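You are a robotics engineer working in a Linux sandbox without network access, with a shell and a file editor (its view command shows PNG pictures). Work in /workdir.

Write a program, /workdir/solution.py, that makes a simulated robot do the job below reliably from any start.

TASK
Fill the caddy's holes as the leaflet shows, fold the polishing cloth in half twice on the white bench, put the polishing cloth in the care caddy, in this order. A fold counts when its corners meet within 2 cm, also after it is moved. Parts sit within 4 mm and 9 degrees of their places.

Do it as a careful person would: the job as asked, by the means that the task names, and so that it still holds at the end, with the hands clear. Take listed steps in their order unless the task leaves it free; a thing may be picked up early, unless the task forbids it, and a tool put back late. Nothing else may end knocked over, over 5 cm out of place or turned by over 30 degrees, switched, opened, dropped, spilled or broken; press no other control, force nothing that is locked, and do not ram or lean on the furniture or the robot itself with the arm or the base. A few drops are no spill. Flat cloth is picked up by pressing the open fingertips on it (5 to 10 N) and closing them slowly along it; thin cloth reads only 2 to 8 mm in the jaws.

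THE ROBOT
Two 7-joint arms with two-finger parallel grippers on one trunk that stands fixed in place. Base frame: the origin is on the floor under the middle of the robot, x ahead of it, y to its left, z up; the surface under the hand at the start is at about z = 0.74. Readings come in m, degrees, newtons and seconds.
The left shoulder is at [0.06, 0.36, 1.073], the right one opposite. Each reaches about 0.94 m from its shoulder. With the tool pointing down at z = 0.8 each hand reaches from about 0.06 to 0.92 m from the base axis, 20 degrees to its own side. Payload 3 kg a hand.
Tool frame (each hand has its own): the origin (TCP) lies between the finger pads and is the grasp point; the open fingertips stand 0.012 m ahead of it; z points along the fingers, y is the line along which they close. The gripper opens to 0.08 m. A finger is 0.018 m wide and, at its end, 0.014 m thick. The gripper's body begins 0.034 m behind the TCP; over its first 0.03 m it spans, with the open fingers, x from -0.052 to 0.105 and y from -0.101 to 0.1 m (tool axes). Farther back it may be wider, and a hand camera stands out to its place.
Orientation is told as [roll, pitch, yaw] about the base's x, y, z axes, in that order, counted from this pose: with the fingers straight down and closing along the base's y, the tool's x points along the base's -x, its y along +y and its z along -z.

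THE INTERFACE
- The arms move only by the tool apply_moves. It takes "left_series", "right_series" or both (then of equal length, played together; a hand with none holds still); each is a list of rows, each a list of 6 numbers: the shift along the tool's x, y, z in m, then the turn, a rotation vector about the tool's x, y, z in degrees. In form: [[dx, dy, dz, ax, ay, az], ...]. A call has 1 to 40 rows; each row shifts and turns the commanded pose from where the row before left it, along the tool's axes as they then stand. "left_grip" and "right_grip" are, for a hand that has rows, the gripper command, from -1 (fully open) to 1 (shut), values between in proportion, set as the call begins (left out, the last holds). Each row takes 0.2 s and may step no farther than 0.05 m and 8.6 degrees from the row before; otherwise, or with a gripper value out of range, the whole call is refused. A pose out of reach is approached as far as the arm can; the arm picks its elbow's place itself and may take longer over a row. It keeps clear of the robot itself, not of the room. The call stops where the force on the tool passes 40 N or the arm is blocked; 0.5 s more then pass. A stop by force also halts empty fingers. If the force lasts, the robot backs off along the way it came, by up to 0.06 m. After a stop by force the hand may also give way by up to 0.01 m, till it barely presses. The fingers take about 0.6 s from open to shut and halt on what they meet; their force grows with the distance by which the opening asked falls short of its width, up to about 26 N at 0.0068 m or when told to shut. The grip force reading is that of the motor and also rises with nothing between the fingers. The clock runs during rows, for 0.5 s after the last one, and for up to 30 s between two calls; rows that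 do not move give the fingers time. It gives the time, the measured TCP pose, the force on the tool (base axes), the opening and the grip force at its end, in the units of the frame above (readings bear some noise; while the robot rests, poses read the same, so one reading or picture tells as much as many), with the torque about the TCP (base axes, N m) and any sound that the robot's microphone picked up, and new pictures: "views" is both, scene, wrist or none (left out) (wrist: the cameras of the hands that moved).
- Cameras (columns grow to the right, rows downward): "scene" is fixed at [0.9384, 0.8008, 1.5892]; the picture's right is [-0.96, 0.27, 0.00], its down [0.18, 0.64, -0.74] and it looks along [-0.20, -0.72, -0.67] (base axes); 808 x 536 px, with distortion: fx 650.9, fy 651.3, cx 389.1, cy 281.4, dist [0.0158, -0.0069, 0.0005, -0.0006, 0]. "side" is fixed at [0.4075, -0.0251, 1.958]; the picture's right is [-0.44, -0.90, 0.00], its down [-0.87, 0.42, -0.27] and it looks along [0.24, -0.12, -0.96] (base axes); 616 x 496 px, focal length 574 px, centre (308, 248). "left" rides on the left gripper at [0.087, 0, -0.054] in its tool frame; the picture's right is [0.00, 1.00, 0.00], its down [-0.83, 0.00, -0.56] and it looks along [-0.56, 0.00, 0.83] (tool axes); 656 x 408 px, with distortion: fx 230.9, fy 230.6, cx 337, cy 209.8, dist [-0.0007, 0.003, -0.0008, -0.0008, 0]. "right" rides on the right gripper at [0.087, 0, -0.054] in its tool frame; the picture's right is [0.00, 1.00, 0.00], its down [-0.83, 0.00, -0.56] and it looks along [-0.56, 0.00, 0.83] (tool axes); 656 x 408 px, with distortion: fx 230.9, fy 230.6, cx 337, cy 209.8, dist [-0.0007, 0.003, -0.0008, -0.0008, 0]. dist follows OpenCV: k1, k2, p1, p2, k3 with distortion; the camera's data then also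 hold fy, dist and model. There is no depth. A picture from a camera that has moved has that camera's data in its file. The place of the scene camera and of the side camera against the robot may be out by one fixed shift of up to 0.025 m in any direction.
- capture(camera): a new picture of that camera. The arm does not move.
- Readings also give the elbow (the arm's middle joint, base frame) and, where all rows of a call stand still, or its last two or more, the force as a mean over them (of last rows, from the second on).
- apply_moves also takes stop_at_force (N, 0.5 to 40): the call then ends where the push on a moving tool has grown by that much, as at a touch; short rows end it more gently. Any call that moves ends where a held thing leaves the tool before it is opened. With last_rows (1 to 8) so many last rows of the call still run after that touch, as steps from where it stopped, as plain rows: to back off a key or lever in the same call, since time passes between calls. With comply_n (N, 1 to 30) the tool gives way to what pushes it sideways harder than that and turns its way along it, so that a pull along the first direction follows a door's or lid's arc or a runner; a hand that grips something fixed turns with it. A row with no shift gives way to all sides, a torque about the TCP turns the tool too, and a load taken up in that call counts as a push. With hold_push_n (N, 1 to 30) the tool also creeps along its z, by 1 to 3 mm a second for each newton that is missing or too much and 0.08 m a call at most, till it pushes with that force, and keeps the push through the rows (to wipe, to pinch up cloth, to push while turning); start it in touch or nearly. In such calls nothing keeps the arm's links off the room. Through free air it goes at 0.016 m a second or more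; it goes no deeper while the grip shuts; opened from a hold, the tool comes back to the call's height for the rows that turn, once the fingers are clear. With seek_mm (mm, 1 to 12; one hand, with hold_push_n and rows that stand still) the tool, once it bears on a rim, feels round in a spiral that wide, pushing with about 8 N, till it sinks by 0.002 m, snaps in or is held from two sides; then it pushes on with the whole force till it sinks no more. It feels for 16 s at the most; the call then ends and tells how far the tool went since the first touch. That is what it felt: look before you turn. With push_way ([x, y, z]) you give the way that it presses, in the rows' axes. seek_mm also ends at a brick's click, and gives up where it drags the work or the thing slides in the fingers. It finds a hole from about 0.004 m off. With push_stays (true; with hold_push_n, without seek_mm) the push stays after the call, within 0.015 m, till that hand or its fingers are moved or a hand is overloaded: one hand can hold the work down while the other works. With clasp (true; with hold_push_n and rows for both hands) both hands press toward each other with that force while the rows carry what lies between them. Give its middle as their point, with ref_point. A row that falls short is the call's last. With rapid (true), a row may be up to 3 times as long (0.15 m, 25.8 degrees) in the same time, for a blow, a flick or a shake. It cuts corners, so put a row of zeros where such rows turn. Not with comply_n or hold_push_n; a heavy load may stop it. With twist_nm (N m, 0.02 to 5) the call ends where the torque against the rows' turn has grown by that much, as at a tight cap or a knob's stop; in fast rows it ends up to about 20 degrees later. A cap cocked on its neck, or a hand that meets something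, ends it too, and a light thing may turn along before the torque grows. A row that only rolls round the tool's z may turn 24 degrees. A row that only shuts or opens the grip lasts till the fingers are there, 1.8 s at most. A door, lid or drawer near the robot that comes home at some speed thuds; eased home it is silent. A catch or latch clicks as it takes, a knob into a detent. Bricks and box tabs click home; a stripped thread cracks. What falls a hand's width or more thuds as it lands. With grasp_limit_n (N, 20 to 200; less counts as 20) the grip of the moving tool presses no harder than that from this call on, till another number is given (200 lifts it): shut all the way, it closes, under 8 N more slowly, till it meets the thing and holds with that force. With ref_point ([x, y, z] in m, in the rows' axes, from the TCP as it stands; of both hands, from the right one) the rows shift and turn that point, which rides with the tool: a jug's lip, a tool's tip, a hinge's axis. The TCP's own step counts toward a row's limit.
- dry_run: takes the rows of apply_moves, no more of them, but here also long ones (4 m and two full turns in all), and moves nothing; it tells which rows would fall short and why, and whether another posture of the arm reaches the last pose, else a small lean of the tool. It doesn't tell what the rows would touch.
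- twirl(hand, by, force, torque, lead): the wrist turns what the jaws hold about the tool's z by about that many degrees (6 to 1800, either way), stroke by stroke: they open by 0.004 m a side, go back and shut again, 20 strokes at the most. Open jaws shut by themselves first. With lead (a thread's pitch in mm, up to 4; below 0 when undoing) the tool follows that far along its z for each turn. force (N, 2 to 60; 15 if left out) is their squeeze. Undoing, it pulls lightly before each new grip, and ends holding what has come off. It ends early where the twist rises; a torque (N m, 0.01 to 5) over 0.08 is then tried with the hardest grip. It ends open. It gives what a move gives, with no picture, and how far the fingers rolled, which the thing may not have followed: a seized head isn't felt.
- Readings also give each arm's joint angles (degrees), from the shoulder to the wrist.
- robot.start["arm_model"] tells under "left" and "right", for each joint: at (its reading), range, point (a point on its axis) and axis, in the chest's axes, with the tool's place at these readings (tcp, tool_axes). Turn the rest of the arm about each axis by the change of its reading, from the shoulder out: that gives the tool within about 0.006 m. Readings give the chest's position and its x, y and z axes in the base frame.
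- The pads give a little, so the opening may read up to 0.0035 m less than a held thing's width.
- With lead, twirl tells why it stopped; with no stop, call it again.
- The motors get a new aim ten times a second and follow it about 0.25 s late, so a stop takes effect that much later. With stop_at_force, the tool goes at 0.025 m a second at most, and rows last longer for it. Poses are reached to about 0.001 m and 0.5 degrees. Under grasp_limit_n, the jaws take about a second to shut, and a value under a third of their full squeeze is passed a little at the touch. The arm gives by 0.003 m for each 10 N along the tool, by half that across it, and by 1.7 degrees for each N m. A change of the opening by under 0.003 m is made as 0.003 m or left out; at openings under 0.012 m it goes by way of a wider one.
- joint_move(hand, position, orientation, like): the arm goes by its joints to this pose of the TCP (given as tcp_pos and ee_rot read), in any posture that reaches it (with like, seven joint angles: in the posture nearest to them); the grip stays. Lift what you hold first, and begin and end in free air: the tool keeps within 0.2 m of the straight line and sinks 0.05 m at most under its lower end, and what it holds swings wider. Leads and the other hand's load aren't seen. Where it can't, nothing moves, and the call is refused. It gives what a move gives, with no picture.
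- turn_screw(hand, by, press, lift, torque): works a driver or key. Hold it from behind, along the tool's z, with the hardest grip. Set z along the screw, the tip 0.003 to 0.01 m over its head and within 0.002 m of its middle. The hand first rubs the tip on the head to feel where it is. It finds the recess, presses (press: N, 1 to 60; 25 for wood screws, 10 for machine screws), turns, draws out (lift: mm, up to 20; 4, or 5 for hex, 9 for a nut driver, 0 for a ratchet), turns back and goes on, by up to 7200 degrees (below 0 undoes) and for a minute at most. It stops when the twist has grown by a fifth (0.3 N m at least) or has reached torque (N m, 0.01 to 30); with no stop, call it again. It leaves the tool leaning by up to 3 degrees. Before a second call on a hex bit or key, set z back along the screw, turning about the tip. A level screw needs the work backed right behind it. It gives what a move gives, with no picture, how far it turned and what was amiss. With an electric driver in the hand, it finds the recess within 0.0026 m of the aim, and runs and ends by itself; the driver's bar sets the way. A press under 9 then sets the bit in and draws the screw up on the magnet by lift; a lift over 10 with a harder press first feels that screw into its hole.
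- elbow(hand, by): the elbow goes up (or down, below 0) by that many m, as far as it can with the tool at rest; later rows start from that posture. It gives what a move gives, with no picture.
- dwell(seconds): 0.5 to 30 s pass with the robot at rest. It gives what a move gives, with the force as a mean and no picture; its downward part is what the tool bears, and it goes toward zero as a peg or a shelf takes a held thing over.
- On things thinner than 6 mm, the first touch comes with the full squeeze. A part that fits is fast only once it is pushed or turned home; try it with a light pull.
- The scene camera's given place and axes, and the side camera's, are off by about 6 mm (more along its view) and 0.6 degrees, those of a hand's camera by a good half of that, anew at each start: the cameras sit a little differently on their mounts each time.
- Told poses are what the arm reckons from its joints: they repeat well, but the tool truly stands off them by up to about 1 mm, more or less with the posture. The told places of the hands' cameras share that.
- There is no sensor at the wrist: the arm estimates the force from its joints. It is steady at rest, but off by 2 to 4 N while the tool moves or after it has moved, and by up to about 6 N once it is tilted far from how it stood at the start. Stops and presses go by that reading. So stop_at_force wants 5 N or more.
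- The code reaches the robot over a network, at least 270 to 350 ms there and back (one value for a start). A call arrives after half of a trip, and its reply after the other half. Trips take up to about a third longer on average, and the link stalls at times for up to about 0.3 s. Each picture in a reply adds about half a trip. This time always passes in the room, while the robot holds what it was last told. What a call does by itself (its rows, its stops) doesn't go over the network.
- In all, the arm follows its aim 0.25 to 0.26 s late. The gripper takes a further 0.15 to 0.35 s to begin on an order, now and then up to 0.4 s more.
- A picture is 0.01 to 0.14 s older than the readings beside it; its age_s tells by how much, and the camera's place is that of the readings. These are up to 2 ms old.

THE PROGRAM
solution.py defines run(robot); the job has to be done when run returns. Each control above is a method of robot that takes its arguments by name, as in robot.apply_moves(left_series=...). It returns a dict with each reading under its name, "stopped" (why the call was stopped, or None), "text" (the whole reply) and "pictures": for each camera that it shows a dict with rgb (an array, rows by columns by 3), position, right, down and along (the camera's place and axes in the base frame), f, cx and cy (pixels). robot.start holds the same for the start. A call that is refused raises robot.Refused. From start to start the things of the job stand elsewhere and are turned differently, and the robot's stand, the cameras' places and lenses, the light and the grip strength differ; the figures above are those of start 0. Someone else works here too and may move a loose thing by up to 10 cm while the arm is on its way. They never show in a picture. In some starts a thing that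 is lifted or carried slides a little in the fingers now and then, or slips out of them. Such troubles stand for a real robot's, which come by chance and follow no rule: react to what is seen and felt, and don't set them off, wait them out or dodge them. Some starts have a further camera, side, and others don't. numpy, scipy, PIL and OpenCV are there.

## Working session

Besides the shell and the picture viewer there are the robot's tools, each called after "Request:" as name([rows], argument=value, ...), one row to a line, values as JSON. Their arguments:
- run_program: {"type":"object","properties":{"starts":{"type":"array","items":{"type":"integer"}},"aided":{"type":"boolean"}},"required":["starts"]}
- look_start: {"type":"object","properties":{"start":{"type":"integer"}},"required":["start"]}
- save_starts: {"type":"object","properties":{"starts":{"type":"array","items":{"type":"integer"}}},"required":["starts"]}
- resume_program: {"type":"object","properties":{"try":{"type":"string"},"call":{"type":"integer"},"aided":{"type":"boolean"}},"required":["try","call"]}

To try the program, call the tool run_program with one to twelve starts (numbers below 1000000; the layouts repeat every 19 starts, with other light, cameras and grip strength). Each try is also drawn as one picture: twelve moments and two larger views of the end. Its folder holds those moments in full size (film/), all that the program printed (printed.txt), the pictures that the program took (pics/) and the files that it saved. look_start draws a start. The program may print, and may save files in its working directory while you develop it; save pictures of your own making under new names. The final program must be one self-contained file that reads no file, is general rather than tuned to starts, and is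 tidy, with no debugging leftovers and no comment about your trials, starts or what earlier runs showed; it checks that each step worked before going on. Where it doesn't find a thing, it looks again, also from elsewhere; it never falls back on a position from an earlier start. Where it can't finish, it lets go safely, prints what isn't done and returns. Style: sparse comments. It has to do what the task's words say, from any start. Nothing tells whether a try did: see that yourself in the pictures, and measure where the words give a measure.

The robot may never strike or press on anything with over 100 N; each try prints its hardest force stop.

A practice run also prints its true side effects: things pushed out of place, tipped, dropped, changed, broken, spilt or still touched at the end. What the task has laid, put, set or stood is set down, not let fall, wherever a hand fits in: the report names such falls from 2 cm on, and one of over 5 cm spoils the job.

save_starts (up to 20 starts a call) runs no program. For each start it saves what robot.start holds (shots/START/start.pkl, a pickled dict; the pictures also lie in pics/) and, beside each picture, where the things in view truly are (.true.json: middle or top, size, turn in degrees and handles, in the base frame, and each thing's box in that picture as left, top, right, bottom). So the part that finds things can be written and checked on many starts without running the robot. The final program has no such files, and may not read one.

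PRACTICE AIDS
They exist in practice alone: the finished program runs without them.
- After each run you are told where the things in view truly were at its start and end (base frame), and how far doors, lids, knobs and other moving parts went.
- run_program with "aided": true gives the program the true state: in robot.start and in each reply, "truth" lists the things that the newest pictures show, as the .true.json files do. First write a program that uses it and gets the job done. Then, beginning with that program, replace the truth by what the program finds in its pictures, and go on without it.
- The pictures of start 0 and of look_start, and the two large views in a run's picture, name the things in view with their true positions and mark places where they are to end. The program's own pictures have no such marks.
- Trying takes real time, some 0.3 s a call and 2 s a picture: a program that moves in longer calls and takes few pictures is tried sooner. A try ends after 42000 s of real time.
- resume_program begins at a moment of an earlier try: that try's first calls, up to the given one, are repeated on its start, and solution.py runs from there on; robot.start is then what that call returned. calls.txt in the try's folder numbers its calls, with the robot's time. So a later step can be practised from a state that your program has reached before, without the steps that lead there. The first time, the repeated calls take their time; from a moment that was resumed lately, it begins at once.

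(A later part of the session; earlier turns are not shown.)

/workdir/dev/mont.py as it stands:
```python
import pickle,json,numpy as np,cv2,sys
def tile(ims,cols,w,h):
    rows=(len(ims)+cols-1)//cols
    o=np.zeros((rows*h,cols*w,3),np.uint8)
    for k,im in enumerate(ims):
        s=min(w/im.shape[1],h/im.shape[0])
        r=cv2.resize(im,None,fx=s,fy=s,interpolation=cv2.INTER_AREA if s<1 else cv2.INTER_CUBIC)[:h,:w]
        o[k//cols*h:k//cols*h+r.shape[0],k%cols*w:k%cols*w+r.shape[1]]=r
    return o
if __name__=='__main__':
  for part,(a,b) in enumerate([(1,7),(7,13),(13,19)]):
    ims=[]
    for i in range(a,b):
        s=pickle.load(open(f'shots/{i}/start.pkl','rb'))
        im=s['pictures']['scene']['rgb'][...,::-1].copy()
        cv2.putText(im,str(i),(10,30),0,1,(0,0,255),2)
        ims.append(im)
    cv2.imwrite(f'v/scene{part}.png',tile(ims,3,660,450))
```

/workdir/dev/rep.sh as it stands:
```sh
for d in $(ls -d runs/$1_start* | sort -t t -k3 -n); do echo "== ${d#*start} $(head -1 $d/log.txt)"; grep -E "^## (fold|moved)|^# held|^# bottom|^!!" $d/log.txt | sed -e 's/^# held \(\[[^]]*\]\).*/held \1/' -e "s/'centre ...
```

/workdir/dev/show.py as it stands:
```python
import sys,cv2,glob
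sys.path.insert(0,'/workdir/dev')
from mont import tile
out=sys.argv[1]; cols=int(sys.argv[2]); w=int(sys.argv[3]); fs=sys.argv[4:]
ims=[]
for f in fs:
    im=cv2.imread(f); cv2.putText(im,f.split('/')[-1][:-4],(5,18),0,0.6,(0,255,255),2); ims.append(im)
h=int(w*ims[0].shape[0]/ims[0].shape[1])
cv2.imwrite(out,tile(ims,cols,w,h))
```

Request:
run_program(starts=[1,20,39,58,77,96,6,25,44,63,82,101], aided=true)

```text
start 1: the program crashed; ended at 36 s after 15 calls; force stops 0; side effects: none; picture: runs/014_start1/film.png
truly, at the start (base frame, m): care caddy middle [0.578, -0.296, 0.758], turned -93.0 degrees; polish bottle middle [0.764, -0.227, 0.798], turned 81.0 degrees; oil bottle middle [0.773, -0.066, 0.791], turned -161.0 degrees; yellow wax crayon middle [0.415, -0.097, 0.776], turned 7.0 degrees; touch-up marker middle [0.584, -0.1, 0.794], turned -78.0 degrees; red wax crayon middle [0.666, -0.023, 0.776], turned 59.0 degrees; stencil brush middle [0.666, -0.082, 0.797], turned -78.0 degrees; polishing cloth middle [0.609, 0.206, 0.74], its own corners [[0.468, 0.377, 0.741], [0.439, 0.076, 0.741], [0.741, 0.042, 0.741], [0.769, 0.342, 0.741]], 100% lying open; white bench top [0.71, -0.015, 0.74], turned -90.0 degrees; care caddy top [0.548, -0.294, 0.746], turned -93.0 degrees; marker holder middle [0.604, -0.096, 0.75], turned -78.0 degrees; care kit leaflet middle [0.934, -0.02, 0.873], turned -94.0 degrees
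truly, at the end (base frame, m): care caddy middle [0.578, -0.296, 0.758], turned -93.0 degrees; polish bottle middle [0.764, -0.227, 0.798], turned 81.0 degrees; oil bottle middle [0.773, -0.066, 0.791], turned -161.0 degrees; yellow wax crayon middle [0.415, -0.097, 0.776], turned 7.0 degrees; touch-up marker middle [0.584, -0.1, 0.794], turned -78.0 degrees; red wax crayon middle [0.666, -0.023, 0.776], turned 59.0 degrees; stencil brush middle [0.666, -0.082, 0.797], turned -78.0 degrees; polishing cloth middle [0.489, 0.178, 0.742], its own corners [[0.644, 0.107, 0.741], [0.342, 0.11, 0.735], [0.341, 0.106, 0.736], [0.641, 0.106, 0.742]], 52% lying open; white bench top [0.71, -0.015, 0.74], turned -90.0 degrees; care caddy top [0.548, -0.294, 0.746], turned -93.0 degrees; marker holder middle [0.604, -0.096, 0.75], turned -78.0 degrees
Traceback (most recent call last):
  File "solution.py", line 186, in run
    if not edge(b,H,xe,y,half,V['rho'],V['W']): return
           ~~~~^^^^^^^^^^^^^^^^^^^^^^^^^^^^^^^
  File "solution.py", line 175, in edge
    seq(b,[T(-0.016,-deep),T(-0.006,-deep+0.007),T(-0.006,0.001)],step=0.006,views='wrist',tag='scoop')
    ~~~^^^^^^^^^^^^^^^^^^^^^^^^^^^^^^^^^^^^^^^^^^^^^^^^^^^^^^^^^^^^^^^^^^^^^^^^^^^^^^^^^^^^^^^^^^^^^^^^
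  File "solution.py", line 170, in seq
    def seq(b,P,**k): return b.via({h:[p[h] for p in P] for h in P[0]},**k)
                             ~~~~~^^^^^^^^^^^^^^^^^^^^^^^^^^^^^^^^^^^^^^^^^
  File "solution.py", line 38, in via
    r=s.call(tag,**s.series(ways,step,ang),**k)
  File "solution.py", line 21, in call
    t=time.time(); r=s.robot.apply_moves(**k); s.r=r; s.see(r)
                     ~~~~~~~~~~~~~~~~~~~^^^^^
Refused: the rows must be a list of 1 to 40 entries

start 20: the program crashed; ended at 34 s after 15 calls; force stops 0; side effects: none; picture: runs/014_start20/film.png
truly, at the start (base frame, m): care caddy middle [0.578, -0.296, 0.758], turned -93.0 degrees; polish bottle middle [0.764, -0.227, 0.798], turned 81.0 degrees; oil bottle middle [0.773, -0.066, 0.791], turned -161.0 degrees; yellow wax crayon middle [0.415, -0.097, 0.776], turned 7.0 degrees; touch-up marker middle [0.584, -0.1, 0.794], turned -78.0 degrees; red wax crayon middle [0.666, -0.023, 0.776], turned 59.0 degrees; stencil brush middle [0.666, -0.082, 0.797], turned -78.0 degrees; polishing cloth middle [0.609, 0.206, 0.74], its own corners [[0.468, 0.377, 0.741], [0.439, 0.076, 0.741], [0.741, 0.042, 0.741], [0.769, 0.342, 0.741]], 100% lying open; white bench top [0.71, -0.015, 0.74], turned -90.0 degrees; care caddy top [0.548, -0.294, 0.746], turned -93.0 degrees; marker holder middle [0.604, -0.096, 0.75], turned -78.0 degrees
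truly, at the end (base frame, m): care caddy middle [0.578, -0.296, 0.758], turned -93.0 degrees; polish bottle middle [0.764, -0.227, 0.798], turned 81.0 degrees; oil bottle middle [0.773, -0.066, 0.791], turned -161.0 degrees; yellow wax crayon middle [0.415, -0.097, 0.776], turned 7.0 degrees; touch-up marker middle [0.584, -0.1, 0.794], turned -78.0 degrees; red wax crayon middle [0.666, -0.023, 0.776], turned 59.0 degrees; stencil brush middle [0.666, -0.082, 0.797], turned -78.0 degrees; polishing cloth middle [0.485, 0.178, 0.741], its own corners [[0.644, 0.11, 0.741], [0.343, 0.106, 0.733], [0.338, 0.104, 0.733], [0.636, 0.105, 0.742]], 52% lying open; white bench top [0.71, -0.015, 0.74], turned -90.0 degrees; care caddy top [0.548, -0.294, 0.746], turned -93.0 degrees; marker holder middle [0.604, -0.096, 0.75], turned -78.0 degrees
Traceback (most recent call last):
  File "solution.py", line 186, in run
    if not edge(b,H,xe,y,half,V['rho'],V['W']): return
           ~~~~^^^^^^^^^^^^^^^^^^^^^^^^^^^^^^^
  File "solution.py", line 175, in edge
    seq(b,[T(-0.016,-deep),T(-0.006,-deep+0.007),T(-0.006,0.001)],step=0.006,views='wrist',tag='scoop')
    ~~~^^^^^^^^^^^^^^^^^^^^^^^^^^^^^^^^^^^^^^^^^^^^^^^^^^^^^^^^^^^^^^^^^^^^^^^^^^^^^^^^^^^^^^^^^^^^^^^^
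  File "solution.py", line 170, in seq
    def seq(b,P,**k): return b.via({h:[p[h] for p in P] for h in P[0]},**k)
                             ~~~~~^^^^^^^^^^^^^^^^^^^^^^^^^^^^^^^^^^^^^^^^^
  File "solution.py", line 38, in via
    r=s.call(tag,**s.series(ways,step,ang),**k)
  File "solution.py", line 21, in call
    t=time.time(); r=s.robot.apply_moves(**k); s.r=r; s.see(r)
                     ~~~~~~~~~~~~~~~~~~~^^^^^
Refused: the rows must be a list of 1 to 40 entries

start 39: the program crashed; ended at 43 s after 15 calls; force stops 0; side effects: none; picture: runs/014_start39/film.png
truly, at the start (base frame, m): care caddy middle [0.578, -0.296, 0.758], turned -93.0 degrees; polish bottle middle [0.764, -0.227, 0.798], turned 81.0 degrees; oil bottle middle [0.773, -0.066, 0.791], turned -161.0 degrees; yellow wax crayon middle [0.415, -0.097, 0.776], turned 7.0 degrees; touch-up marker middle [0.584, -0.1, 0.794], turned -78.0 degrees; red wax crayon middle [0.666, -0.023, 0.776], turned 59.0 degrees; stencil brush middle [0.666, -0.082, 0.797], turned -78.0 degrees; polishing cloth middle [0.609, 0.206, 0.74], its own corners [[0.468, 0.377, 0.741], [0.439, 0.076, 0.741], [0.741, 0.042, 0.741], [0.769, 0.342, 0.741]], 100% lying open; white bench top [0.71, -0.015, 0.74], turned -90.0 degrees; care caddy top [0.548, -0.294, 0.746], turned -93.0 degrees; marker holder middle [0.604, -0.096, 0.75], turned -78.0 degrees; care kit leaflet middle [0.934, -0.02, 0.873], turned -94.0 degrees
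truly, at the end (base frame, m): care caddy middle [0.578, -0.296, 0.758], turned -93.0 degrees; polish bottle middle [0.764, -0.227, 0.798], turned 81.0 degrees; oil bottle middle [0.773, -0.066, 0.791], turned -161.0 degrees; yellow wax crayon middle [0.415, -0.097, 0.776], turned 7.0 degrees; touch-up marker middle [0.584, -0.1, 0.794], turned -78.0 degrees; red wax crayon middle [0.666, -0.023, 0.776], turned 59.0 degrees; stencil brush middle [0.666, -0.082, 0.797], turned -78.0 degrees; polishing cloth middle [0.479, 0.178, 0.74], its own corners [[0.636, 0.106, 0.741], [0.339, 0.109, 0.725], [0.335, 0.104, 0.723], [0.63, 0.107, 0.742]], 51% lying open; white bench top [0.71, -0.015, 0.74], turned -90.0 degrees; care caddy top [0.548, -0.294, 0.746], turned -93.0 degrees; marker holder middle [0.604, -0.096, 0.75], turned -78.0 degrees
Traceback (most recent call last):
  File "solution.py", line 186, in run
    if not edge(b,H,xe,y,half,V['rho'],V['W']): return
           ~~~~^^^^^^^^^^^^^^^^^^^^^^^^^^^^^^^
  File "solution.py", line 175, in edge
    seq(b,[T(-0.016,-deep),T(-0.006,-deep+0.007),T(-0.006,0.001)],step=0.006,views='wrist',tag='scoop')
    ~~~^^^^^^^^^^^^^^^^^^^^^^^^^^^^^^^^^^^^^^^^^^^^^^^^^^^^^^^^^^^^^^^^^^^^^^^^^^^^^^^^^^^^^^^^^^^^^^^^
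  File "solution.py", line 170, in seq
    def seq(b,P,**k): return b.via({h:[p[h] for p in P] for h in P[0]},**k)
                             ~~~~~^^^^^^^^^^^^^^^^^^^^^^^^^^^^^^^^^^^^^^^^^
  File "solution.py", line 38, in via
    r=s.call(tag,**s.series(ways,step,ang),**k)
  File "solution.py", line 21, in call
    t=time.time(); r=s.robot.apply_moves(**k); s.r=r; s.see(r)
                     ~~~~~~~~~~~~~~~~~~~^^^^^
Refused: the rows must be a list of 1 to 40 entries

start 58: the program crashed; ended at 35 s after 15 calls; force stops 0; side effects: none; picture: runs/014_start58/film.png
truly, at the start (base frame, m): care caddy middle [0.578, -0.296, 0.758], turned -93.0 degrees; polish bottle middle [0.764, -0.227, 0.798], turned 81.0 degrees; oil bottle middle [0.773, -0.066, 0.791], turned -161.0 degrees; yellow wax crayon middle [0.415, -0.097, 0.776], turned 7.0 degrees; touch-up marker middle [0.584, -0.1, 0.794], turned -78.0 degrees; red wax crayon middle [0.666, -0.023, 0.776], turned 59.0 degrees; stencil brush middle [0.666, -0.082, 0.797], turned -78.0 degrees; polishing cloth middle [0.609, 0.206, 0.74], its own corners [[0.468, 0.377, 0.741], [0.439, 0.076, 0.741], [0.741, 0.042, 0.741], [0.769, 0.342, 0.741]], 100% lying open; white bench top [0.71, -0.015, 0.74], turned -90.0 degrees; care caddy top [0.548, -0.294, 0.746], turned -93.0 degrees; marker holder middle [0.604, -0.096, 0.75], turned -78.0 degrees
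truly, at the end (base frame, m): care caddy middle [0.578, -0.296, 0.758], turned -93.0 degrees; polish bottle middle [0.764, -0.227, 0.798], turned 81.0 degrees; oil bottle middle [0.773, -0.066, 0.791], turned -161.0 degrees; yellow wax crayon middle [0.415, -0.097, 0.776], turned 7.0 degrees; touch-up marker middle [0.584, -0.1, 0.794], turned -78.0 degrees; red wax crayon middle [0.666, -0.023, 0.776], turned 59.0 degrees; stencil brush middle [0.666, -0.082, 0.797], turned -78.0 degrees; polishing cloth middle [0.486, 0.178, 0.741], its own corners [[0.644, 0.108, 0.741], [0.343, 0.106, 0.733], [0.338, 0.103, 0.733], [0.637, 0.108, 0.742]], 53% lying open; white bench top [0.71, -0.015, 0.74], turned -90.0 degrees; care caddy top [0.548, -0.294, 0.746], turned -93.0 degrees; marker holder middle [0.604, -0.096, 0.75], turned -78.0 degrees
Traceback (most recent call last):
  File "solution.py", line 186, in run
    if not edge(b,H,xe,y,half,V['rho'],V['W']): return
           ~~~~^^^^^^^^^^^^^^^^^^^^^^^^^^^^^^^
  File "solution.py", line 175, in edge
    seq(b,[T(-0.016,-deep),T(-0.006,-deep+0.007),T(-0.006,0.001)],step=0.006,views='wrist',tag='scoop')
    ~~~^^^^^^^^^^^^^^^^^^^^^^^^^^^^^^^^^^^^^^^^^^^^^^^^^^^^^^^^^^^^^^^^^^^^^^^^^^^^^^^^^^^^^^^^^^^^^^^^
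  File "solution.py", line 170, in seq
    def seq(b,P,**k): return b.via({h:[p[h] for p in P] for h in P[0]},**k)
                             ~~~~~^^^^^^^^^^^^^^^^^^^^^^^^^^^^^^^^^^^^^^^^^
  File "solution.py", line 38, in via
    r=s.call(tag,**s.series(ways,step,ang),**k)
  File "solution.py", line 21, in call
    t=time.time(); r=s.robot.apply_moves(**k); s.r=r; s.see(r)
                     ~~~~~~~~~~~~~~~~~~~^^^^^
Refused: the rows must be a list of 1 to 40 entries

start 77: the program crashed; ended at 41 s after 15 calls; force stops 0; side effects: none; picture: runs/014_start77/film.png
truly, at the start (base frame, m): care caddy middle [0.578, -0.296, 0.758], turned -93.0 degrees; polish bottle middle [0.764, -0.227, 0.798], turned 81.0 degrees; oil bottle middle [0.773, -0.066, 0.791], turned -161.0 degrees; yellow wax crayon middle [0.415, -0.097, 0.776], turned 7.0 degrees; touch-up marker middle [0.584, -0.1, 0.794], turned -78.0 degrees; red wax crayon middle [0.666, -0.023, 0.776], turned 59.0 degrees; stencil brush middle [0.666, -0.082, 0.797], turned -78.0 degrees; polishing cloth middle [0.609, 0.206, 0.74], its own corners [[0.468, 0.377, 0.741], [0.439, 0.076, 0.741], [0.741, 0.042, 0.741], [0.769, 0.342, 0.741]], 100% lying open; white bench top [0.71, -0.015, 0.74], turned -90.0 degrees; care caddy top [0.548, -0.294, 0.746], turned -93.0 degrees; marker holder middle [0.604, -0.096, 0.75], turned -78.0 degrees; care kit leaflet middle [0.934, -0.02, 0.873], turned -94.0 degrees
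truly, at the end (base frame, m): care caddy middle [0.578, -0.296, 0.758], turned -93.0 degrees; polish bottle middle [0.764, -0.227, 0.798], turned 81.0 degrees; oil bottle middle [0.773, -0.066, 0.791], turned -161.0 degrees; yellow wax crayon middle [0.415, -0.097, 0.776], turned 7.0 degrees; touch-up marker middle [0.584, -0.1, 0.794], turned -78.0 degrees; red wax crayon middle [0.666, -0.023, 0.776], turned 59.0 degrees; stencil brush middle [0.666, -0.082, 0.797], turned -78.0 degrees; polishing cloth middle [0.49, 0.183, 0.742], its own corners [[0.653, 0.133, 0.741], [0.353, 0.109, 0.74], [0.338, 0.106, 0.736], [0.639, 0.105, 0.741]], 55% lying open; white bench top [0.71, -0.015, 0.74], turned -90.0 degrees; care caddy top [0.548, -0.294, 0.746], turned -93.0 degrees; marker holder middle [0.604, -0.096, 0.75], turned -78.0 degrees
Traceback (most recent call last):
  File "solution.py", line 186, in run
    if not edge(b,H,xe,y,half,V['rho'],V['W']): return
           ~~~~^^^^^^^^^^^^^^^^^^^^^^^^^^^^^^^
  File "solution.py", line 175, in edge
    seq(b,[T(-0.016,-deep),T(-0.006,-deep+0.007),T(-0.006,0.001)],step=0.006,views='wrist',tag='scoop')
    ~~~^^^^^^^^^^^^^^^^^^^^^^^^^^^^^^^^^^^^^^^^^^^^^^^^^^^^^^^^^^^^^^^^^^^^^^^^^^^^^^^^^^^^^^^^^^^^^^^^
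  File "solution.py", line 170, in seq
    def seq(b,P,**k): return b.via({h:[p[h] for p in P] for h in P[0]},**k)
                             ~~~~~^^^^^^^^^^^^^^^^^^^^^^^^^^^^^^^^^^^^^^^^^
  File "solution.py", line 38, in via
    r=s.call(tag,**s.series(ways,step,ang),**k)
  File "solution.py", line 21, in call
    t=time.time(); r=s.robot.apply_moves(**k); s.r=r; s.see(r)
                     ~~~~~~~~~~~~~~~~~~~^^^^^
Refused: the rows must be a list of 1 to 40 entries

start 96: the program crashed; ended at 34 s after 15 calls; force stops 0; side effects: none; picture: runs/014_start96/film.png
truly, at the start (base frame, m): care caddy middle [0.578, -0.295, 0.758], turned -93.0 degrees; polish bottle middle [0.764, -0.227, 0.798], turned 81.0 degrees; oil bottle middle [0.773, -0.065, 0.791], turned -161.0 degrees; yellow wax crayon middle [0.415, -0.097, 0.776], turned 7.0 degrees; touch-up marker middle [0.584, -0.1, 0.794], turned -78.0 degrees; red wax crayon middle [0.666, -0.023, 0.776], turned 59.0 degrees; stencil brush middle [0.666, -0.082, 0.797], turned -78.0 degrees; polishing cloth middle [0.609, 0.206, 0.74], its own corners [[0.468, 0.377, 0.741], [0.439, 0.077, 0.741], [0.741, 0.042, 0.741], [0.769, 0.342, 0.741]], 100% lying open; white bench top [0.71, -0.015, 0.74], turned -90.0 degrees; care caddy top [0.548, -0.294, 0.746], turned -93.0 degrees; marker holder middle [0.604, -0.096, 0.75], turned -78.0 degrees; care kit leaflet middle [0.934, -0.019, 0.873], turned -94.0 degrees
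truly, at the end (base frame, m): care caddy middle [0.578, -0.295, 0.758], turned -93.0 degrees; polish bottle middle [0.764, -0.227, 0.798], turned 81.0 degrees; oil bottle middle [0.773, -0.065, 0.791], turned -161.0 degrees; yellow wax crayon middle [0.415, -0.097, 0.776], turned 7.0 degrees; touch-up marker middle [0.584, -0.1, 0.794], turned -78.0 degrees; red wax crayon middle [0.666, -0.023, 0.776], turned 59.0 degrees; stencil brush middle [0.666, -0.082, 0.797], turned -78.0 degrees; polishing cloth middle [0.491, 0.178, 0.741], its own corners [[0.649, 0.108, 0.741], [0.347, 0.107, 0.738], [0.341, 0.103, 0.737], [0.641, 0.109, 0.742]], 53% lying open; white bench top [0.71, -0.015, 0.74], turned -90.0 degrees; care caddy top [0.548, -0.294, 0.746], turned -93.0 degrees; marker holder middle [0.604, -0.096, 0.75], turned -78.0 degrees
Traceback (most recent call last):
  File "solution.py", line 186, in run
    if not edge(b,H,xe,y,half,V['rho'],V['W']): return
           ~~~~^^^^^^^^^^^^^^^^^^^^^^^^^^^^^^^
  File "solution.py", line 175, in edge
    seq(b,[T(-0.016,-deep),T(-0.006,-deep+0.007),T(-0.006,0.001)],step=0.006,views='wrist',tag='scoop')
    ~~~^^^^^^^^^^^^^^^^^^^^^^^^^^^^^^^^^^^^^^^^^^^^^^^^^^^^^^^^^^^^^^^^^^^^^^^^^^^^^^^^^^^^^^^^^^^^^^^^
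  File "solution.py", line 170, in seq
    def seq(b,P,**k): return b.via({h:[p[h] for p in P] for h in P[0]},**k)
                             ~~~~~^^^^^^^^^^^^^^^^^^^^^^^^^^^^^^^^^^^^^^^^^
  File "solution.py", line 38, in via
    r=s.call(tag,**s.series(ways,step,ang),**k)
  File "solution.py", line 21, in call
    t=time.time(); r=s.robot.apply_moves(**k); s.r=r; s.see(r)
                     ~~~~~~~~~~~~~~~~~~~^^^^^
Refused: the rows must be a list of 1 to 40 entries

start 6: the program ran to its end; ended at 64 s after 24 calls; force stops 0; side effects: none; picture: runs/014_start6/film.png
truly, at the start (base frame, m): care caddy middle [0.621, -0.385, 0.758], turned -177.0 degrees; polish bottle middle [0.683, -0.169, 0.798], turned 58.0 degrees; oil bottle middle [0.779, -0.141, 0.791], turned 28.0 degrees; yellow wax crayon middle [0.446, -0.258, 0.776], turned -115.0 degrees; touch-up marker middle [0.495, -0.168, 0.794], turned -100.0 degrees; red wax crayon middle [0.795, -0.281, 0.776], turned 128.0 degrees; stencil brush middle [0.578, -0.182, 0.797], turned -100.0 degrees; polishing cloth middle [0.634, 0.094, 0.74], its own corners [[0.47, 0.243, 0.741], [0.485, -0.059, 0.741], [0.789, -0.049, 0.741], [0.773, 0.252, 0.741]], 100% lying open; white bench top [0.76, -0.115, 0.74], turned -90.0 degrees; care caddy top [0.62, -0.356, 0.746], turned -177.0 degrees; marker holder middle [0.516, -0.171, 0.75], turned -100.0 degrees
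truly, at the end (base frame, m): care caddy middle [0.621, -0.385, 0.758], turned -177.0 degrees; polish bottle middle [0.683, -0.169, 0.798], turned 58.0 degrees; oil bottle middle [0.779, -0.141, 0.791], turned 28.0 degrees; yellow wax crayon middle [0.446, -0.258, 0.776], turned -115.0 degrees; touch-up marker middle [0.495, -0.168, 0.794], turned -100.0 degrees; red wax crayon middle [0.795, -0.281, 0.776], turned 128.0 degrees; stencil brush middle [0.578, -0.182, 0.797], turned -100.0 degrees; polishing cloth middle [0.464, 0.062, 0.72], its own corners [[0.603, -0.003, 0.741], [0.406, -0.009, 0.635], [0.401, -0.015, 0.631], [0.595, -0.007, 0.742]], 37% lying open; white bench top [0.76, -0.115, 0.74], turned -90.0 degrees; care caddy top [0.62, -0.356, 0.746], turned -177.0 degrees; marker holder middle [0.516, -0.171, 0.75], turned -100.0 degrees

start 25: the program ran to its end; ended at 64 s after 25 calls; force stops 0; side effects: none; picture: runs/014_start25/film.png
truly, at the start (base frame, m): care caddy middle [0.621, -0.385, 0.758], turned -177.0 degrees; polish bottle middle [0.683, -0.169, 0.798], turned 58.0 degrees; oil bottle middle [0.779, -0.141, 0.791], turned 28.0 degrees; yellow wax crayon middle [0.446, -0.258, 0.776], turned -115.0 degrees; touch-up marker middle [0.495, -0.168, 0.794], turned -100.0 degrees; red wax crayon middle [0.795, -0.281, 0.776], turned 128.0 degrees; stencil brush middle [0.578, -0.182, 0.797], turned -100.0 degrees; polishing cloth middle [0.634, 0.094, 0.74], its own corners [[0.47, 0.243, 0.741], [0.485, -0.059, 0.741], [0.789, -0.049, 0.741], [0.773, 0.252, 0.741]], 100% lying open; white bench top [0.76, -0.115, 0.74], turned -90.0 degrees; care caddy top [0.62, -0.356, 0.746], turned -177.0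 degrees; marker holder middle [0.516, -0.171, 0.75], turned -100.0 degrees; care kit leaflet middle [0.968, -0.104, 0.873], turned -94.0 degrees
truly, at the end (base frame, m): care caddy middle [0.621, -0.385, 0.758], turned -177.0 degrees; polish bottle middle [0.683, -0.169, 0.798], turned 58.0 degrees; oil bottle middle [0.779, -0.141, 0.791], turned 28.0 degrees; yellow wax crayon middle [0.446, -0.258, 0.776], turned -115.0 degrees; touch-up marker middle [0.495, -0.168, 0.794], turned -100.0 degrees; red wax crayon middle [0.795, -0.281, 0.776], turned 128.0 degrees; stencil brush middle [0.578, -0.182, 0.797], turned -100.0 degrees; polishing cloth middle [0.476, 0.061, 0.732], its own corners [[0.621, -0.007, 0.741], [0.409, -0.018, 0.652], [0.447, 0.069, 0.76], [0.611, -0.011, 0.741]], 38% lying open; white bench top [0.76, -0.115, 0.74], turned -90.0 degrees; care caddy top [0.62, -0.356, 0.746], turned -177.0 degrees; marker holder middle [0.516, -0.171, 0.75], turned -100.0 degrees

start 44: the program ran to its end; ended at 53 s after 19 calls; force stops 0; side effects: care cloth is still touched; picture: runs/014_start44/film.png
truly, at the start (base frame, m): care caddy middle [0.621, -0.385, 0.758], turned -177.0 degrees; polish bottle middle [0.683, -0.168, 0.798], turned 58.0 degrees; oil bottle middle [0.779, -0.141, 0.791], turned 28.0 degrees; yellow wax crayon middle [0.446, -0.258, 0.776], turned -115.0 degrees; touch-up marker middle [0.495, -0.168, 0.794], turned -100.0 degrees; red wax crayon middle [0.795, -0.281, 0.776], turned 128.0 degrees; stencil brush middle [0.578, -0.182, 0.797], turned -100.0 degrees; polishing cloth middle [0.634, 0.094, 0.74], its own corners [[0.47, 0.243, 0.741], [0.485, -0.059, 0.741], [0.789,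 -0.049, 0.741], [0.773, 0.252, 0.741]], 100% lying open; white bench top [0.76, -0.115, 0.74], turned -90.0 degrees; care caddy top [0.62, -0.356, 0.746], turned -177.0 degrees; marker holder middle [0.516, -0.171, 0.75], turned -100.0 degrees
truly, at the end (base frame, m): care caddy middle [0.621, -0.385, 0.758], turned -177.0 degrees; polish bottle middle [0.683, -0.168, 0.798], turned 58.0 degrees; oil bottle middle [0.779, -0.141, 0.791], turned 28.0 degrees; yellow wax crayon middle [0.446, -0.258, 0.776], turned -115.0 degrees; touch-up marker middle [0.495, -0.168, 0.794], turned -100.0 degrees; red wax crayon middle [0.795, -0.281, 0.776], turned 128.0 degrees; stencil brush middle [0.578, -0.182, 0.797], turned -100.0 degrees; polishing cloth middle [0.532, 0.079, 0.742], its own corners [[0.697, 0.029, 0.741], [0.397, 0.006, 0.732], [0.384, 0.007, 0.72], [0.678, -0.004, 0.741]], 54% lying open; white bench top [0.76, -0.115, 0.74], turned -90.0 degrees; care caddy top [0.62, -0.356, 0.746], turned -177.0 degrees; marker holder middle [0.516, -0.171, 0.75], turned -100.0 degrees

start 63: the program ran to its end; ended at 60 s after 25 calls; force stops 0; side effects: none; picture: runs/014_start63/film.png
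truly, at the start (base frame, m): care caddy middle [0.621, -0.385, 0.758], turned -177.0 degrees; polish bottle middle [0.683, -0.168, 0.798], turned 58.0 degrees; oil bottle middle [0.779, -0.141, 0.791], turned 28.0 degrees; yellow wax crayon middle [0.446, -0.258, 0.776], turned -115.0 degrees; touch-up marker middle [0.495, -0.168, 0.794], turned -100.0 degrees; red wax crayon middle [0.795, -0.281, 0.776], turned 128.0 degrees; stencil brush middle [0.578, -0.182, 0.797], turned -100.0 degrees; polishing cloth middle [0.634, 0.094, 0.74], its own corners [[0.47, 0.243, 0.741], [0.485, -0.059, 0.741], [0.789, -0.049, 0.741], [0.773, 0.252, 0.741]], 100% lying open; white bench top [0.76, -0.115, 0.74], turned -90.0 degrees; care caddy top [0.62, -0.356, 0.746], turned -177.0 degrees; marker holder middle [0.516, -0.171, 0.75], turned -100.0 degrees
truly, at the end (base frame, m): care caddy middle [0.621, -0.385, 0.758], turned -177.0 degrees; polish bottle middle [0.683, -0.168, 0.798], turned 58.0 degrees; oil bottle middle [0.779, -0.141, 0.791], turned 28.0 degrees; yellow wax crayon middle [0.446, -0.258, 0.776], turned -115.0 degrees; touch-up marker middle [0.495, -0.168, 0.794], turned -100.0 degrees; red wax crayon middle [0.795, -0.281, 0.776], turned 128.0 degrees; stencil brush middle [0.578, -0.182, 0.797], turned -100.0 degrees; polishing cloth middle [0.468, 0.067, 0.722], its own corners [[0.606, -0.003, 0.741], [0.426, 0.027, 0.649], [0.4, -0.006, 0.637], [0.602, -0.01, 0.741]], 40% lying open; white bench top [0.76, -0.115, 0.74], turned -90.0 degrees; care caddy top [0.62, -0.356, 0.746], turned -177.0 degrees; marker holder middle [0.516, -0.171, 0.75], turned -100.0 degrees

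start 82: the program ran to its end; ended at 51 s after 19 calls; force stops 0; side effects: care cloth is still touched; picture: runs/014_start82/film.png
truly, at the start (base frame, m): care caddy middle [0.621, -0.385, 0.758], turned -177.0 degrees; polish bottle middle [0.683, -0.169, 0.798], turned 58.0 degrees; oil bottle middle [0.779, -0.141, 0.791], turned 28.0 degrees; yellow wax crayon middle [0.446, -0.258, 0.776], turned -115.0 degrees; touch-up marker middle [0.495, -0.168, 0.794], turned -100.0 degrees; red wax crayon middle [0.795, -0.281, 0.776], turned 128.0 degrees; stencil brush middle [0.578, -0.182, 0.797], turned -100.0 degrees; polishing cloth middle [0.634, 0.094, 0.74], its own corners [[0.47, 0.243, 0.741], [0.485, -0.059, 0.741], [0.789, -0.049, 0.741], [0.773, 0.252, 0.741]], 100% lying open; white bench top [0.76, -0.115, 0.74], turned -90.0 degrees; care caddy top [0.62, -0.356, 0.746], turned -177.0 degrees; marker holder middle [0.516, -0.171, 0.75], turned -100.0 degrees
truly, at the end (base frame, m): care caddy middle [0.621, -0.385, 0.758], turned -177.0 degrees; polish bottle middle [0.683, -0.169, 0.798], turned 58.0 degrees; oil bottle middle [0.779, -0.141, 0.791], turned 28.0 degrees; yellow wax crayon middle [0.446, -0.258, 0.776], turned -115.0 degrees; touch-up marker middle [0.495, -0.168, 0.794], turned -100.0 degrees; red wax crayon middle [0.795, -0.281, 0.776], turned 128.0 degrees; stencil brush middle [0.578, -0.182, 0.797], turned -100.0 degrees; polishing cloth middle [0.531, 0.073, 0.742], its own corners [[0.688, 0.0, 0.741], [0.41, 0.005, 0.739], [0.405, 0.003, 0.752], [0.677, -0.003, 0.742]], 52% lying open; white bench top [0.76, -0.115, 0.74], turned -90.0 degrees; care caddy top [0.62, -0.356, 0.746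], turned -177.0 degrees; marker holder middle [0.516, -0.171, 0.75], turned -100.0 degrees

start 101: the program ran to its end; ended at 50 s after 20 calls; force stops 0; side effects: care cloth is still touched; picture: runs/014_start101/film.png
truly, at the start (base frame, m): care caddy middle [0.621, -0.385, 0.758], turned -177.0 degrees; polish bottle middle [0.683, -0.168, 0.798], turned 58.0 degrees; oil bottle middle [0.779, -0.141, 0.791], turned 28.0 degrees; yellow wax crayon middle [0.446, -0.258, 0.776], turned -115.0 degrees; touch-up marker middle [0.495, -0.168, 0.794], turned -100.0 degrees; red wax crayon middle [0.795, -0.281, 0.776], turned 128.0 degrees; stencil brush middle [0.578, -0.182, 0.797], turned -100.0 degrees; polishing cloth middle [0.634, 0.094, 0.74], its own corners [[0.47, 0.243, 0.741], [0.485, -0.059, 0.741], [0.789, -0.049, 0.741], [0.773, 0.252, 0.741]], 100% lying open; white bench top [0.76, -0.115, 0.74], turned -90.0 degrees; care caddy top [0.62, -0.356, 0.746], turned -177.0 degrees; marker holder middle [0.516, -0.171, 0.75], turned -100.0 degrees
truly, at the end (base frame, m): care caddy middle [0.621, -0.385, 0.758], turned -177.0 degrees; polish bottle middle [0.683, -0.168, 0.798], turned 58.0 degrees; oil bottle middle [0.779, -0.141, 0.791], turned 28.0 degrees; yellow wax crayon middle [0.446, -0.258, 0.776], turned -115.0 degrees; touch-up marker middle [0.495, -0.168, 0.794], turned -100.0 degrees; red wax crayon middle [0.795, -0.281, 0.776], turned 128.0 degrees; stencil brush middle [0.578, -0.182, 0.797], turned -100.0 degrees; polishing cloth middle [0.544, 0.073, 0.742], its own corners [[0.701, 0.003, 0.741], [0.398, 0.003, 0.739], [0.394, 0.001, 0.74], [0.696, 0.001, 0.741]], 53% lying open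; white bench top [0.76, -0.115, 0.74], turned -90.0 degrees; care caddy top [0.62, -0.356, 0.746], turned -177.0 degrees; marker holder middle [0.516, -0.171, 0.75], turned -100.0 degrees
```

```bash
cd /workdir; bash dev/rep.sh 014 150
```

```text
== 1 {'v': 0.013, 'rho': 30, 'W': 0.055, 'sw': 0, 'T': 0.06}
held [2.0, 2.0]
## fold1 [[0, 0, 0], [3, 302, -6], [-1, 303, -5], [-1, 3, 1]] {'top_z': 0.755, 'lies_open': 0.52}
## fold1 over [8, 9]
!! short  stopped in row 5 (left hand): the arm was blocked (arm near the other arm); the commanded pose is now the measured one [[1.0, 0.0, 0.0002], 
!! short low None 120.0]|right joints allow a turn about the tool's z of: [90.0, -140.0]|chest position: [-0.0001, -0.0001, 1.0731]|chest axes: [[1.0,
== 6 {'v': 0.013, 'rho': 30, 'W': 0.055, 'sw': 0, 'T': 0.06}
held [1.9, 2.0]
## fold1 [[0, 0, 0], [1, 302, -6], [-6, 306, -5], [1, 5, 1]] {'top_z': 0.754, 'lies_open': 0.54}
## fold1 over [7, 11]
held [2.6, 1.9]
!! short lift None he tool's z of: [310.0, -10.0]|right joints allow a turn about the tool's z of: [160.0, -210.0]|chest position: [0.0002, 0.0001, 1.
## fold2 up [[218, -67, 0], [-1, -65, 151], [0, -71, 158], [213, -67, 1]]
!! short arc None 's z of: [310.0, -10.0]|right joints allow a turn about the tool's z of: [160.0, -200.0]|chest position: [0.0001, 0.0001, 1.0731]|ch
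!! short  None ol's z of: [310.0, -10.0]|right joints allow a turn about the tool's z of: [60.0, -40.0]|chest position: [0.0003, 0.0001, 1.0731]|chest
!! short  None ol's z of: [310.0, -10.0]|right joints allow a turn about the tool's z of: [50.0, -20.0]|chest position: [0.0005, 0.0001, 1.0731]|chest
## fold2 [[0, 0, 0], [-197, -6, -106], [-202, -12, -110], [-8, -4, 1]] {'top_z': 0.755, 'lies_open': 0.37}
== 20 {'v': 0.013, 'rho': 30, 'W': 0.055, 'sw': 1, 'T': 0.06}
held [1.9, 1.9]
!! short hoist None t the tool's z of: [90.0, -110.0]|right joints allow a turn about the tool's z of: [60.0, -300.0]|chest position: [0.0002, -0.0, 1
## fold1 [[0, 0, 0], [-4, 301, -8], [-6, 306, -8], [-5, 8, 1]] {'top_z': 0.754, 'lies_open': 0.52}
## fold1 over [7, 12]
!! short  None s z of: [0.0, -70.0]|right joints allow a turn about the tool's z of: [90.0, 0.0]|chest position: [0.0001, 0.0001, 1.0729]|chest axes: 
!! short low None ut the tool's z of: [20.0, -80.0]|right joints allow a turn about the tool's z of: [90.0, -160.0]|chest position: [0.0002, -0.0, 1.0
== 25 {'v': 0.013, 'rho': 30, 'W': 0.055, 'sw': 1, 'T': 0.06}
held [1.9, 1.9]
## fold1 [[0, 0, 0], [-1, 301, -9], [-4, 305, -10], [-3, 8, 0]] {'top_z': 0.754, 'lies_open': 0.53}
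## fold1 over [9, 13]
!! short  None of: [230.0, 0.0]|right joints allow a turn about the tool's z of: [80.0, -240.0]|chest position: [0.0002, -0.0001, 1.0729]|chest axes: 
held [1.6, 1.9]
!! short lift None  the tool's z of: [310.0, -10.0]|right joints allow a turn about the tool's z of: [160.0, -210.0]|chest position: [0.0001, -0.0, 1.
## fold2 up [[222, -77, 0], [1, -64, 148], [1, -66, 150], [214, -81, 1]]
!! short arc None  tool's z of: [310.0, -10.0]|right joints allow a turn about the tool's z of: [160.0, -200.0]|chest position: [0.0, -0.0, 1.0729]|ch
!! short  None 's z of: [310.0, -10.0]|right joints allow a turn about the tool's z of: [170.0, -200.0]|chest position: [0.0001, 0.0001, 1.0729]|chest
!! short  None  the tool's z of: [310.0, -10.0]|right joints allow a turn about the tool's z of: [170.0, -200.0]|chest position: [0.0001, -0.0, 1.0729
!! short  None ool's z of: [310.0, -10.0]|right joints allow a turn about the tool's z of: [60.0, -30.0]|chest position: [-0.0002, -0.0, 1.0729]|chest
## fold2 [[0, 0, 0], [-212, -11, -89], [-174, 76, 19], [-10, -4, 0]] {'top_z': 0.771, 'lies_open': 0.38}
== 39 {'v': 0.018, 'rho': 30, 'W': 0.055, 'sw': 0, 'T': 0.05}
held [2.4, 1.8]
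## fold1 [[0, 0, 0], [3, 297, -16], [-2, 301, -18], [1, 6, 1]] {'top_z': 0.755, 'lies_open': 0.51}
## fold1 over [11, 15]
!! short  None ol's z of: [0.0, -70.0]|right joints allow a turn about the tool's z of: [90.0, 0.0]|chest position: [0.0001, -0.0, 1.073]|chest axes: 
!! short low None  about the tool's z of: [20.0, -90.0]|right joints allow a turn about the tool's z of: [90.0, -150.0]|chest position: [0.0, -0.0, 1.
== 44 {'v': 0.018, 'rho': 30, 'W': 0.055, 'sw': 0, 'T': 0.05}
held [1.7, 2.4]
## fold1 [[0, 0, 0], [-28, 300, -7], [-30, 314, -17], [-34, 19, 0]] {'top_z': 0.761, 'lies_open': 0.55}
## fold1 over [1, 15]
held [1.0, 0.0]
== 58 {'v': 0.013, 'rho': 40, 'W': 0.05, 'sw': 1, 'T': 0.078}
held [2.0, 1.9]
## fold1 [[0, 0, 0], [-2, 301, -8], [-5, 306, -8], [0, 7, 1]] {'top_z': 0.755, 'lies_open': 0.53}
## fold1 over [7, 12]
!! short  None s z of: [0.0, -80.0]|right joints allow a turn about the tool's z of: [90.0, -10.0]|chest position: [-0.0, -0.0003, 1.073]|chest axes: 
!! short low None  z of: [0.0, -100.0]|right joints allow a turn about the tool's z of: [90.0, -60.0]|chest position: [-0.0, -0.0003, 1.073]|chest axe
== 63 {'v': 0.013, 'rho': 40, 'W': 0.05, 'sw': 1, 'T': 0.078}
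held [1.8, 2.1]
## fold1 [[0, 0, 0], [-2, 302, -5], [-6, 307, -4], [-5, 5, 0]] {'top_z': 0.755, 'lies_open': 0.53}
## fold1 over [4, 9]
!! short  None tool's z of: [260.0, 0.0]|right joints allow a turn about the tool's z of: [70.0, -250.0]|chest position: [-0.0002, -0.0, 1.0729]|chest
held [2.1, 1.8]
!! short lift None e tool's z of: [310.0, -10.0]|right joints allow a turn about the tool's z of: [160.0, -210.0]|chest position: [-0.0001, 0.0001, 1.
## fold2 up [[223, -71, 0], [-23, 43, 33], [0, -70, 155], [219, -77, 1]]
!! short arc None the tool's z of: [310.0, -10.0]|right joints allow a turn about the tool's z of: [160.0, -200.0]|chest position: [-0.0001, -0.0, 1.0
!! short  None s z of: [310.0, -10.0]|right joints allow a turn about the tool's z of: [170.0, -200.0]|chest position: [-0.0001, 0.0001, 1.0729]|chest
!! short  None ut the tool's z of: [310.0, -10.0]|right joints allow a turn about the tool's z of: [170.0, -200.0]|chest position: [-0.0, -0.0, 1.0729
!! short  None f: [310.0, -10.0]|right joints allow a turn about the tool's z of: [60.0, -30.0]|chest position: [0.0001, -0.0001, 1.0729]|chest axes: 
## fold2 [[0, 0, 0], [-180, 30, -92], [-206, -3, -104], [-4, -7, 0]] {'top_z': 0.755, 'lies_open': 0.4}
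== 77 {'v': 0.018, 'rho': 40, 'W': 0.05, 'sw': 0, 'T': 0.07}
held [2.0, 2.0]
## fold1 [[0, 0, 0], [-24, 300, -1], [-27, 315, -5], [-28, 14, 0]] {'top_z': 0.762, 'lies_open': 0.55}
## fold1 over [-3, 12]
!! short  None low a turn about the tool's z of: [90.0, -10.0]|chest position: [-0.0, -0.0002, 1.073]|chest axes: [[1.0, 0.0001, -0.0001], [-0.0001, 1
!! short low None  allow a turn about the tool's z of: [90.0, -140.0]|chest position: [-0.0002, -0.0001, 1.073]|chest axes: [[1.0, 0.0, 0.0001], [0.0,
== 82 {'v': 0.018, 'rho': 40, 'W': 0.05, 'sw': 0, 'T': 0.07}
held [2.1, 2.0]
## fold1 [[0, 0, 0], [2, 300, -11], [-2, 305, -12], [0, 7, 1]] {'top_z': 0.755, 'lies_open': 0.54}
## fold1 over [10, 15]
!! short  None tool's z of: [260.0, 0.0]|right joints allow a turn about the tool's z of: [70.0, -250.0]|chest position: [-0.0001, -0.0, 1.0729]|chest
held [0.0, 2.1]
== 96 {'v': 0.009, 'rho': 25, 'W': 0.065, 'sw': 1, 'T': 0.06}
held [1.8, 1.8]
## fold1 [[0, 0, 0], [-1, 302, -3], [-5, 308, -4], [1, 8, 1]] {'top_z': 0.755, 'lies_open': 0.53}
## fold1 over [3, 9]
!! short  None ol's z of: [0.0, -80.0]|right joints allow a turn about the tool's z of: [90.0, -10.0]|chest position: [0.0, -0.0, 1.0732]|chest axes: 
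!! short low None e tool's z of: [0.0, -80.0]|right joints allow a turn about the tool's z of: [90.0, -80.0]|chest position: [0.0, -0.0003, 1.0732]|ch
== 101 {'v': 0.009, 'rho': 25, 'W': 0.065, 'sw': 1, 'T': 0.06}
held [1.9, 1.9]
## fold1 [[0, 0, 0], [-1, 303, -2], [-4, 307, -2], [-2, 5, 0]] {'top_z': 0.755, 'lies_open': 0.53}
## fold1 over [2, 6]
held [1.7, 0.0]
```

```bash
cd /workdir; grep -v "^#\|part\|push" runs/014_start6/log.txt | cut -c1-110 | tail -32; grep -v "^#\|part\|push" runs/014_start20/log.txt | cut -c1-110 | tail -10; head -c 600 runs/014_start6/calls.txt; python3 dev/show.py v/a.png 3 500 runs/014_start6/film/0[5-9]*.png runs/014_start6/film/10*
```

```text
lay l [0.6686, 0.1326, 0.7614] [0.1, 0.1, 179.8] F [0.5, -1.2, 0.6] w 0.0019 27.1  37
lay r [0.4072, 0.132, 0.7614] [-0.3, -0.1, -0.3] F [0.8, -0.1, -0.1] w 0.0019 27.1  37
 l [0.6687, 0.1323, 0.7614] [0.1, 0.1, -180.0] F [0.1, -1.1, 0.0] w 0.0498 30.0  20
 r [0.4073, 0.1319, 0.7616] [-0.3, -0.1, -0.2] F [0.5, 0.2, -0.1] w 0.0499 30.0  20
 l [0.6683, 0.1329, 0.841] [0.1, 0.1, -180.0] F [1.3, -0.2, -1.8] w 0.0498 31.9  8
 r [0.4071, 0.1324, 0.841] [-0.3, -0.1, -0.3] F [-1.2, 2.0, 1.0] w 0.0499 31.9  8
 l [0.6683, 0.1322, 0.9417] [0.1, 0.1, -180.0] F [1.3, -0.1, -0.2] w 0.0498 33.9  7
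 r [0.4079, 0.1326, 0.9416] [-0.3, -0.1, -0.2] F [0.4, 1.6, -2.2] w 0.0499 33.9  7
 l [0.3581, 0.146, 0.8856] [30.0, -3.3, -92.2] F [3.7, 0.2, 1.0] w 0.0548 39.2  17
 r [0.3568, -0.0076, 0.8848] [-29.9, -3.4, 92.1] F [2.0, 1.3, -1.3] w 0.0549 39.2  17
low l [0.3585, 0.1241, 0.7483] [30.0, -3.8, -91.9] F [2.2, 1.6, 1.4] w 0.0548 41.8  9
low r [0.3587, 0.0137, 0.7487] [-30.2, -3.7, 91.9] F [2.2, 0.9, -1.0] w 0.0549 41.8  9
scoop l [0.4118, 0.1253, 0.7676] [30.3, -3.3, -91.9] F [2.9, 0.6, -1.3] w 0.0548 45.6  24
scoop r [0.4123, 0.0128, 0.767] [-29.8, -3.3, 91.9] F [1.4, 0.7, -1.5] w 0.0549 45.6  24
 l [0.3998, 0.1247, 0.7588] [30.2, -3.3, -91.9] F [3.8, 0.6, 0.9] w 0.0128 50.9  16
 r [0.4003, 0.0121, 0.7591] [-29.8, -3.4, 92.4] F [1.9, 1.0, -2.1] w 0.0129 50.9  16
shut l [0.4003, 0.1244, 0.7604] [30.5, -3.3, -91.9] F [4.1, 1.0, 4.3] w 0.0026 53.1  25
shut r [0.4002, 0.0121, 0.7591] [-29.8, -3.4, 92.3] F [2.0, 1.1, -1.9] w 0.0019 53.1  25
lift l [0.3984, 0.125, 0.8791] [4.3, -4.0, -90.4] F [1.1, -2.2, -0.3] w 0.0021 56.2  33
lift r [0.399, 0.0138, 0.8982] [-0.2, -3.9, 89.7] F [1.2, 2.4, -1.3] w 0.0019 56.2  33
!! short lift None he tool's z of: [310.0, -10.0]|right joints allow a turn about the tool's z of: [160.0, -21
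arc l [0.4075, 0.1253, 0.8768] [4.4, -4.2, -90.4] F [0.5, -3.9, 1.3] w 0.0021 57.8  18
arc r [0.4179, 0.0139, 0.8951] [-0.3, -3.9, 89.8] F [-1.3, 4.6, -1.4] w 0.0019 57.8  18
!! short arc None 's z of: [310.0, -10.0]|right joints allow a turn about the tool's z of: [160.0, -200.0]|che
 l [0.4077, 0.126, 0.8771] [4.5, -4.3, -90.3] F [1.4, -0.7, 0.5] w 0.0502 60.4  26
 r [0.4185, 0.0133, 0.8949] [-0.4, -3.9, 89.8] F [-0.4, 1.3, -1.2] w 0.0498 60.4  26
 l [0.4072, 0.1257, 0.8811] [4.5, -4.3, -90.3] F [1.6, -0.3, 0.2] w 0.0502 61.8  15
 r [0.4189, 0.0132, 0.915] [-0.3, -3.9, 89.8] F [1.3, 0.6, -1.2] w 0.0498 61.8  15
!! short  None ol's z of: [310.0, -10.0]|right joints allow a turn about the tool's z of: [60.0, -40.0]|chest 
 l [0.4065, 0.1266, 0.8852] [4.8, -4.7, -90.3] F [0.9, -0.9, 0.2] w 0.0502 63.2  10
 r [0.4182, 0.0134, 0.9481] [-0.3, -3.9, 89.8] F [1.5, 1.0, -1.1] w 0.0498 63.2  10
!! short  None ol's z of: [310.0, -10.0]|right joints allow a turn about the tool's z of: [50.0, -20.0]|chest 
 l [0.6204, 0.2385, 0.8416] [0.0, 0.2, 179.5] F [-1.8, -0.4, -2.1] w 0.0499 25.9  9
 r [0.3573, 0.238, 0.8407] [-0.2, 0.0, -0.2] F [0.4, 0.0, -2.5] w 0.0496 25.9  9
 l [0.6199, 0.2385, 0.9415] [0.0, 0.2, 179.6] F [-2.1, -1.4, -1.3] w 0.0499 27.6  7
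 r [0.3574, 0.2376, 0.9405] [-0.2, 0.0, -0.3] F [-1.2, -0.1, -0.1] w 0.0496 27.6  7
 l [0.5191, 0.2416, 0.9237] [-0.1, 0.1, -151.4] F [-1.4, -0.7, -2.3] w 0.055 31.8  11
 r [0.3411, 0.1914, 0.923] [0.0, -0.3, 30.6] F [-0.8, 0.2, -0.5] w 0.0547 31.8  11
!! short  None s z of: [0.0, -70.0]|right joints allow a turn about the tool's z of: [90.0, 0.0]|chest positio
low l [0.5117, 0.2414, 0.9197] [1.1, 0.6, -149.5] F [-1.1, -1.5, -2.3] w 0.055 33.1  5
low r [0.3382, 0.1835, 0.9111] [-2.7, -1.6, 36.6] F [-0.4, -0.2, -0.7] w 0.0547 33.1  5
!! short low None ut the tool's z of: [20.0, -80.0]|right joints allow a turn about the tool's z of: [90.0, -1
1 3.2 s apply_moves
2 4.8 s apply_moves
3 6.3 s apply_moves
4 7.8 s apply_moves
5 10.2 s apply_moves
6 16.1 s apply_moves
7 18.5 s apply_moves
8 24.1 s apply_moves
9 27.1 s apply_moves
10 30.0 s apply_moves
11 31.9 s apply_moves
12 33.9 s apply_moves
13 39.2 s apply_moves
14 41.8 s apply_moves
15 45.6 s apply_moves
16 47.7 s apply_moves
17 49.4 s apply_moves
18 50.9 s apply_moves
19 53.1 s apply_moves
20 56.2 s apply_moves
21 57.8 s apply_moves
22 60.4 s apply_moves
23 61.8 s apply_moves
24 63.2 s apply_moves
```

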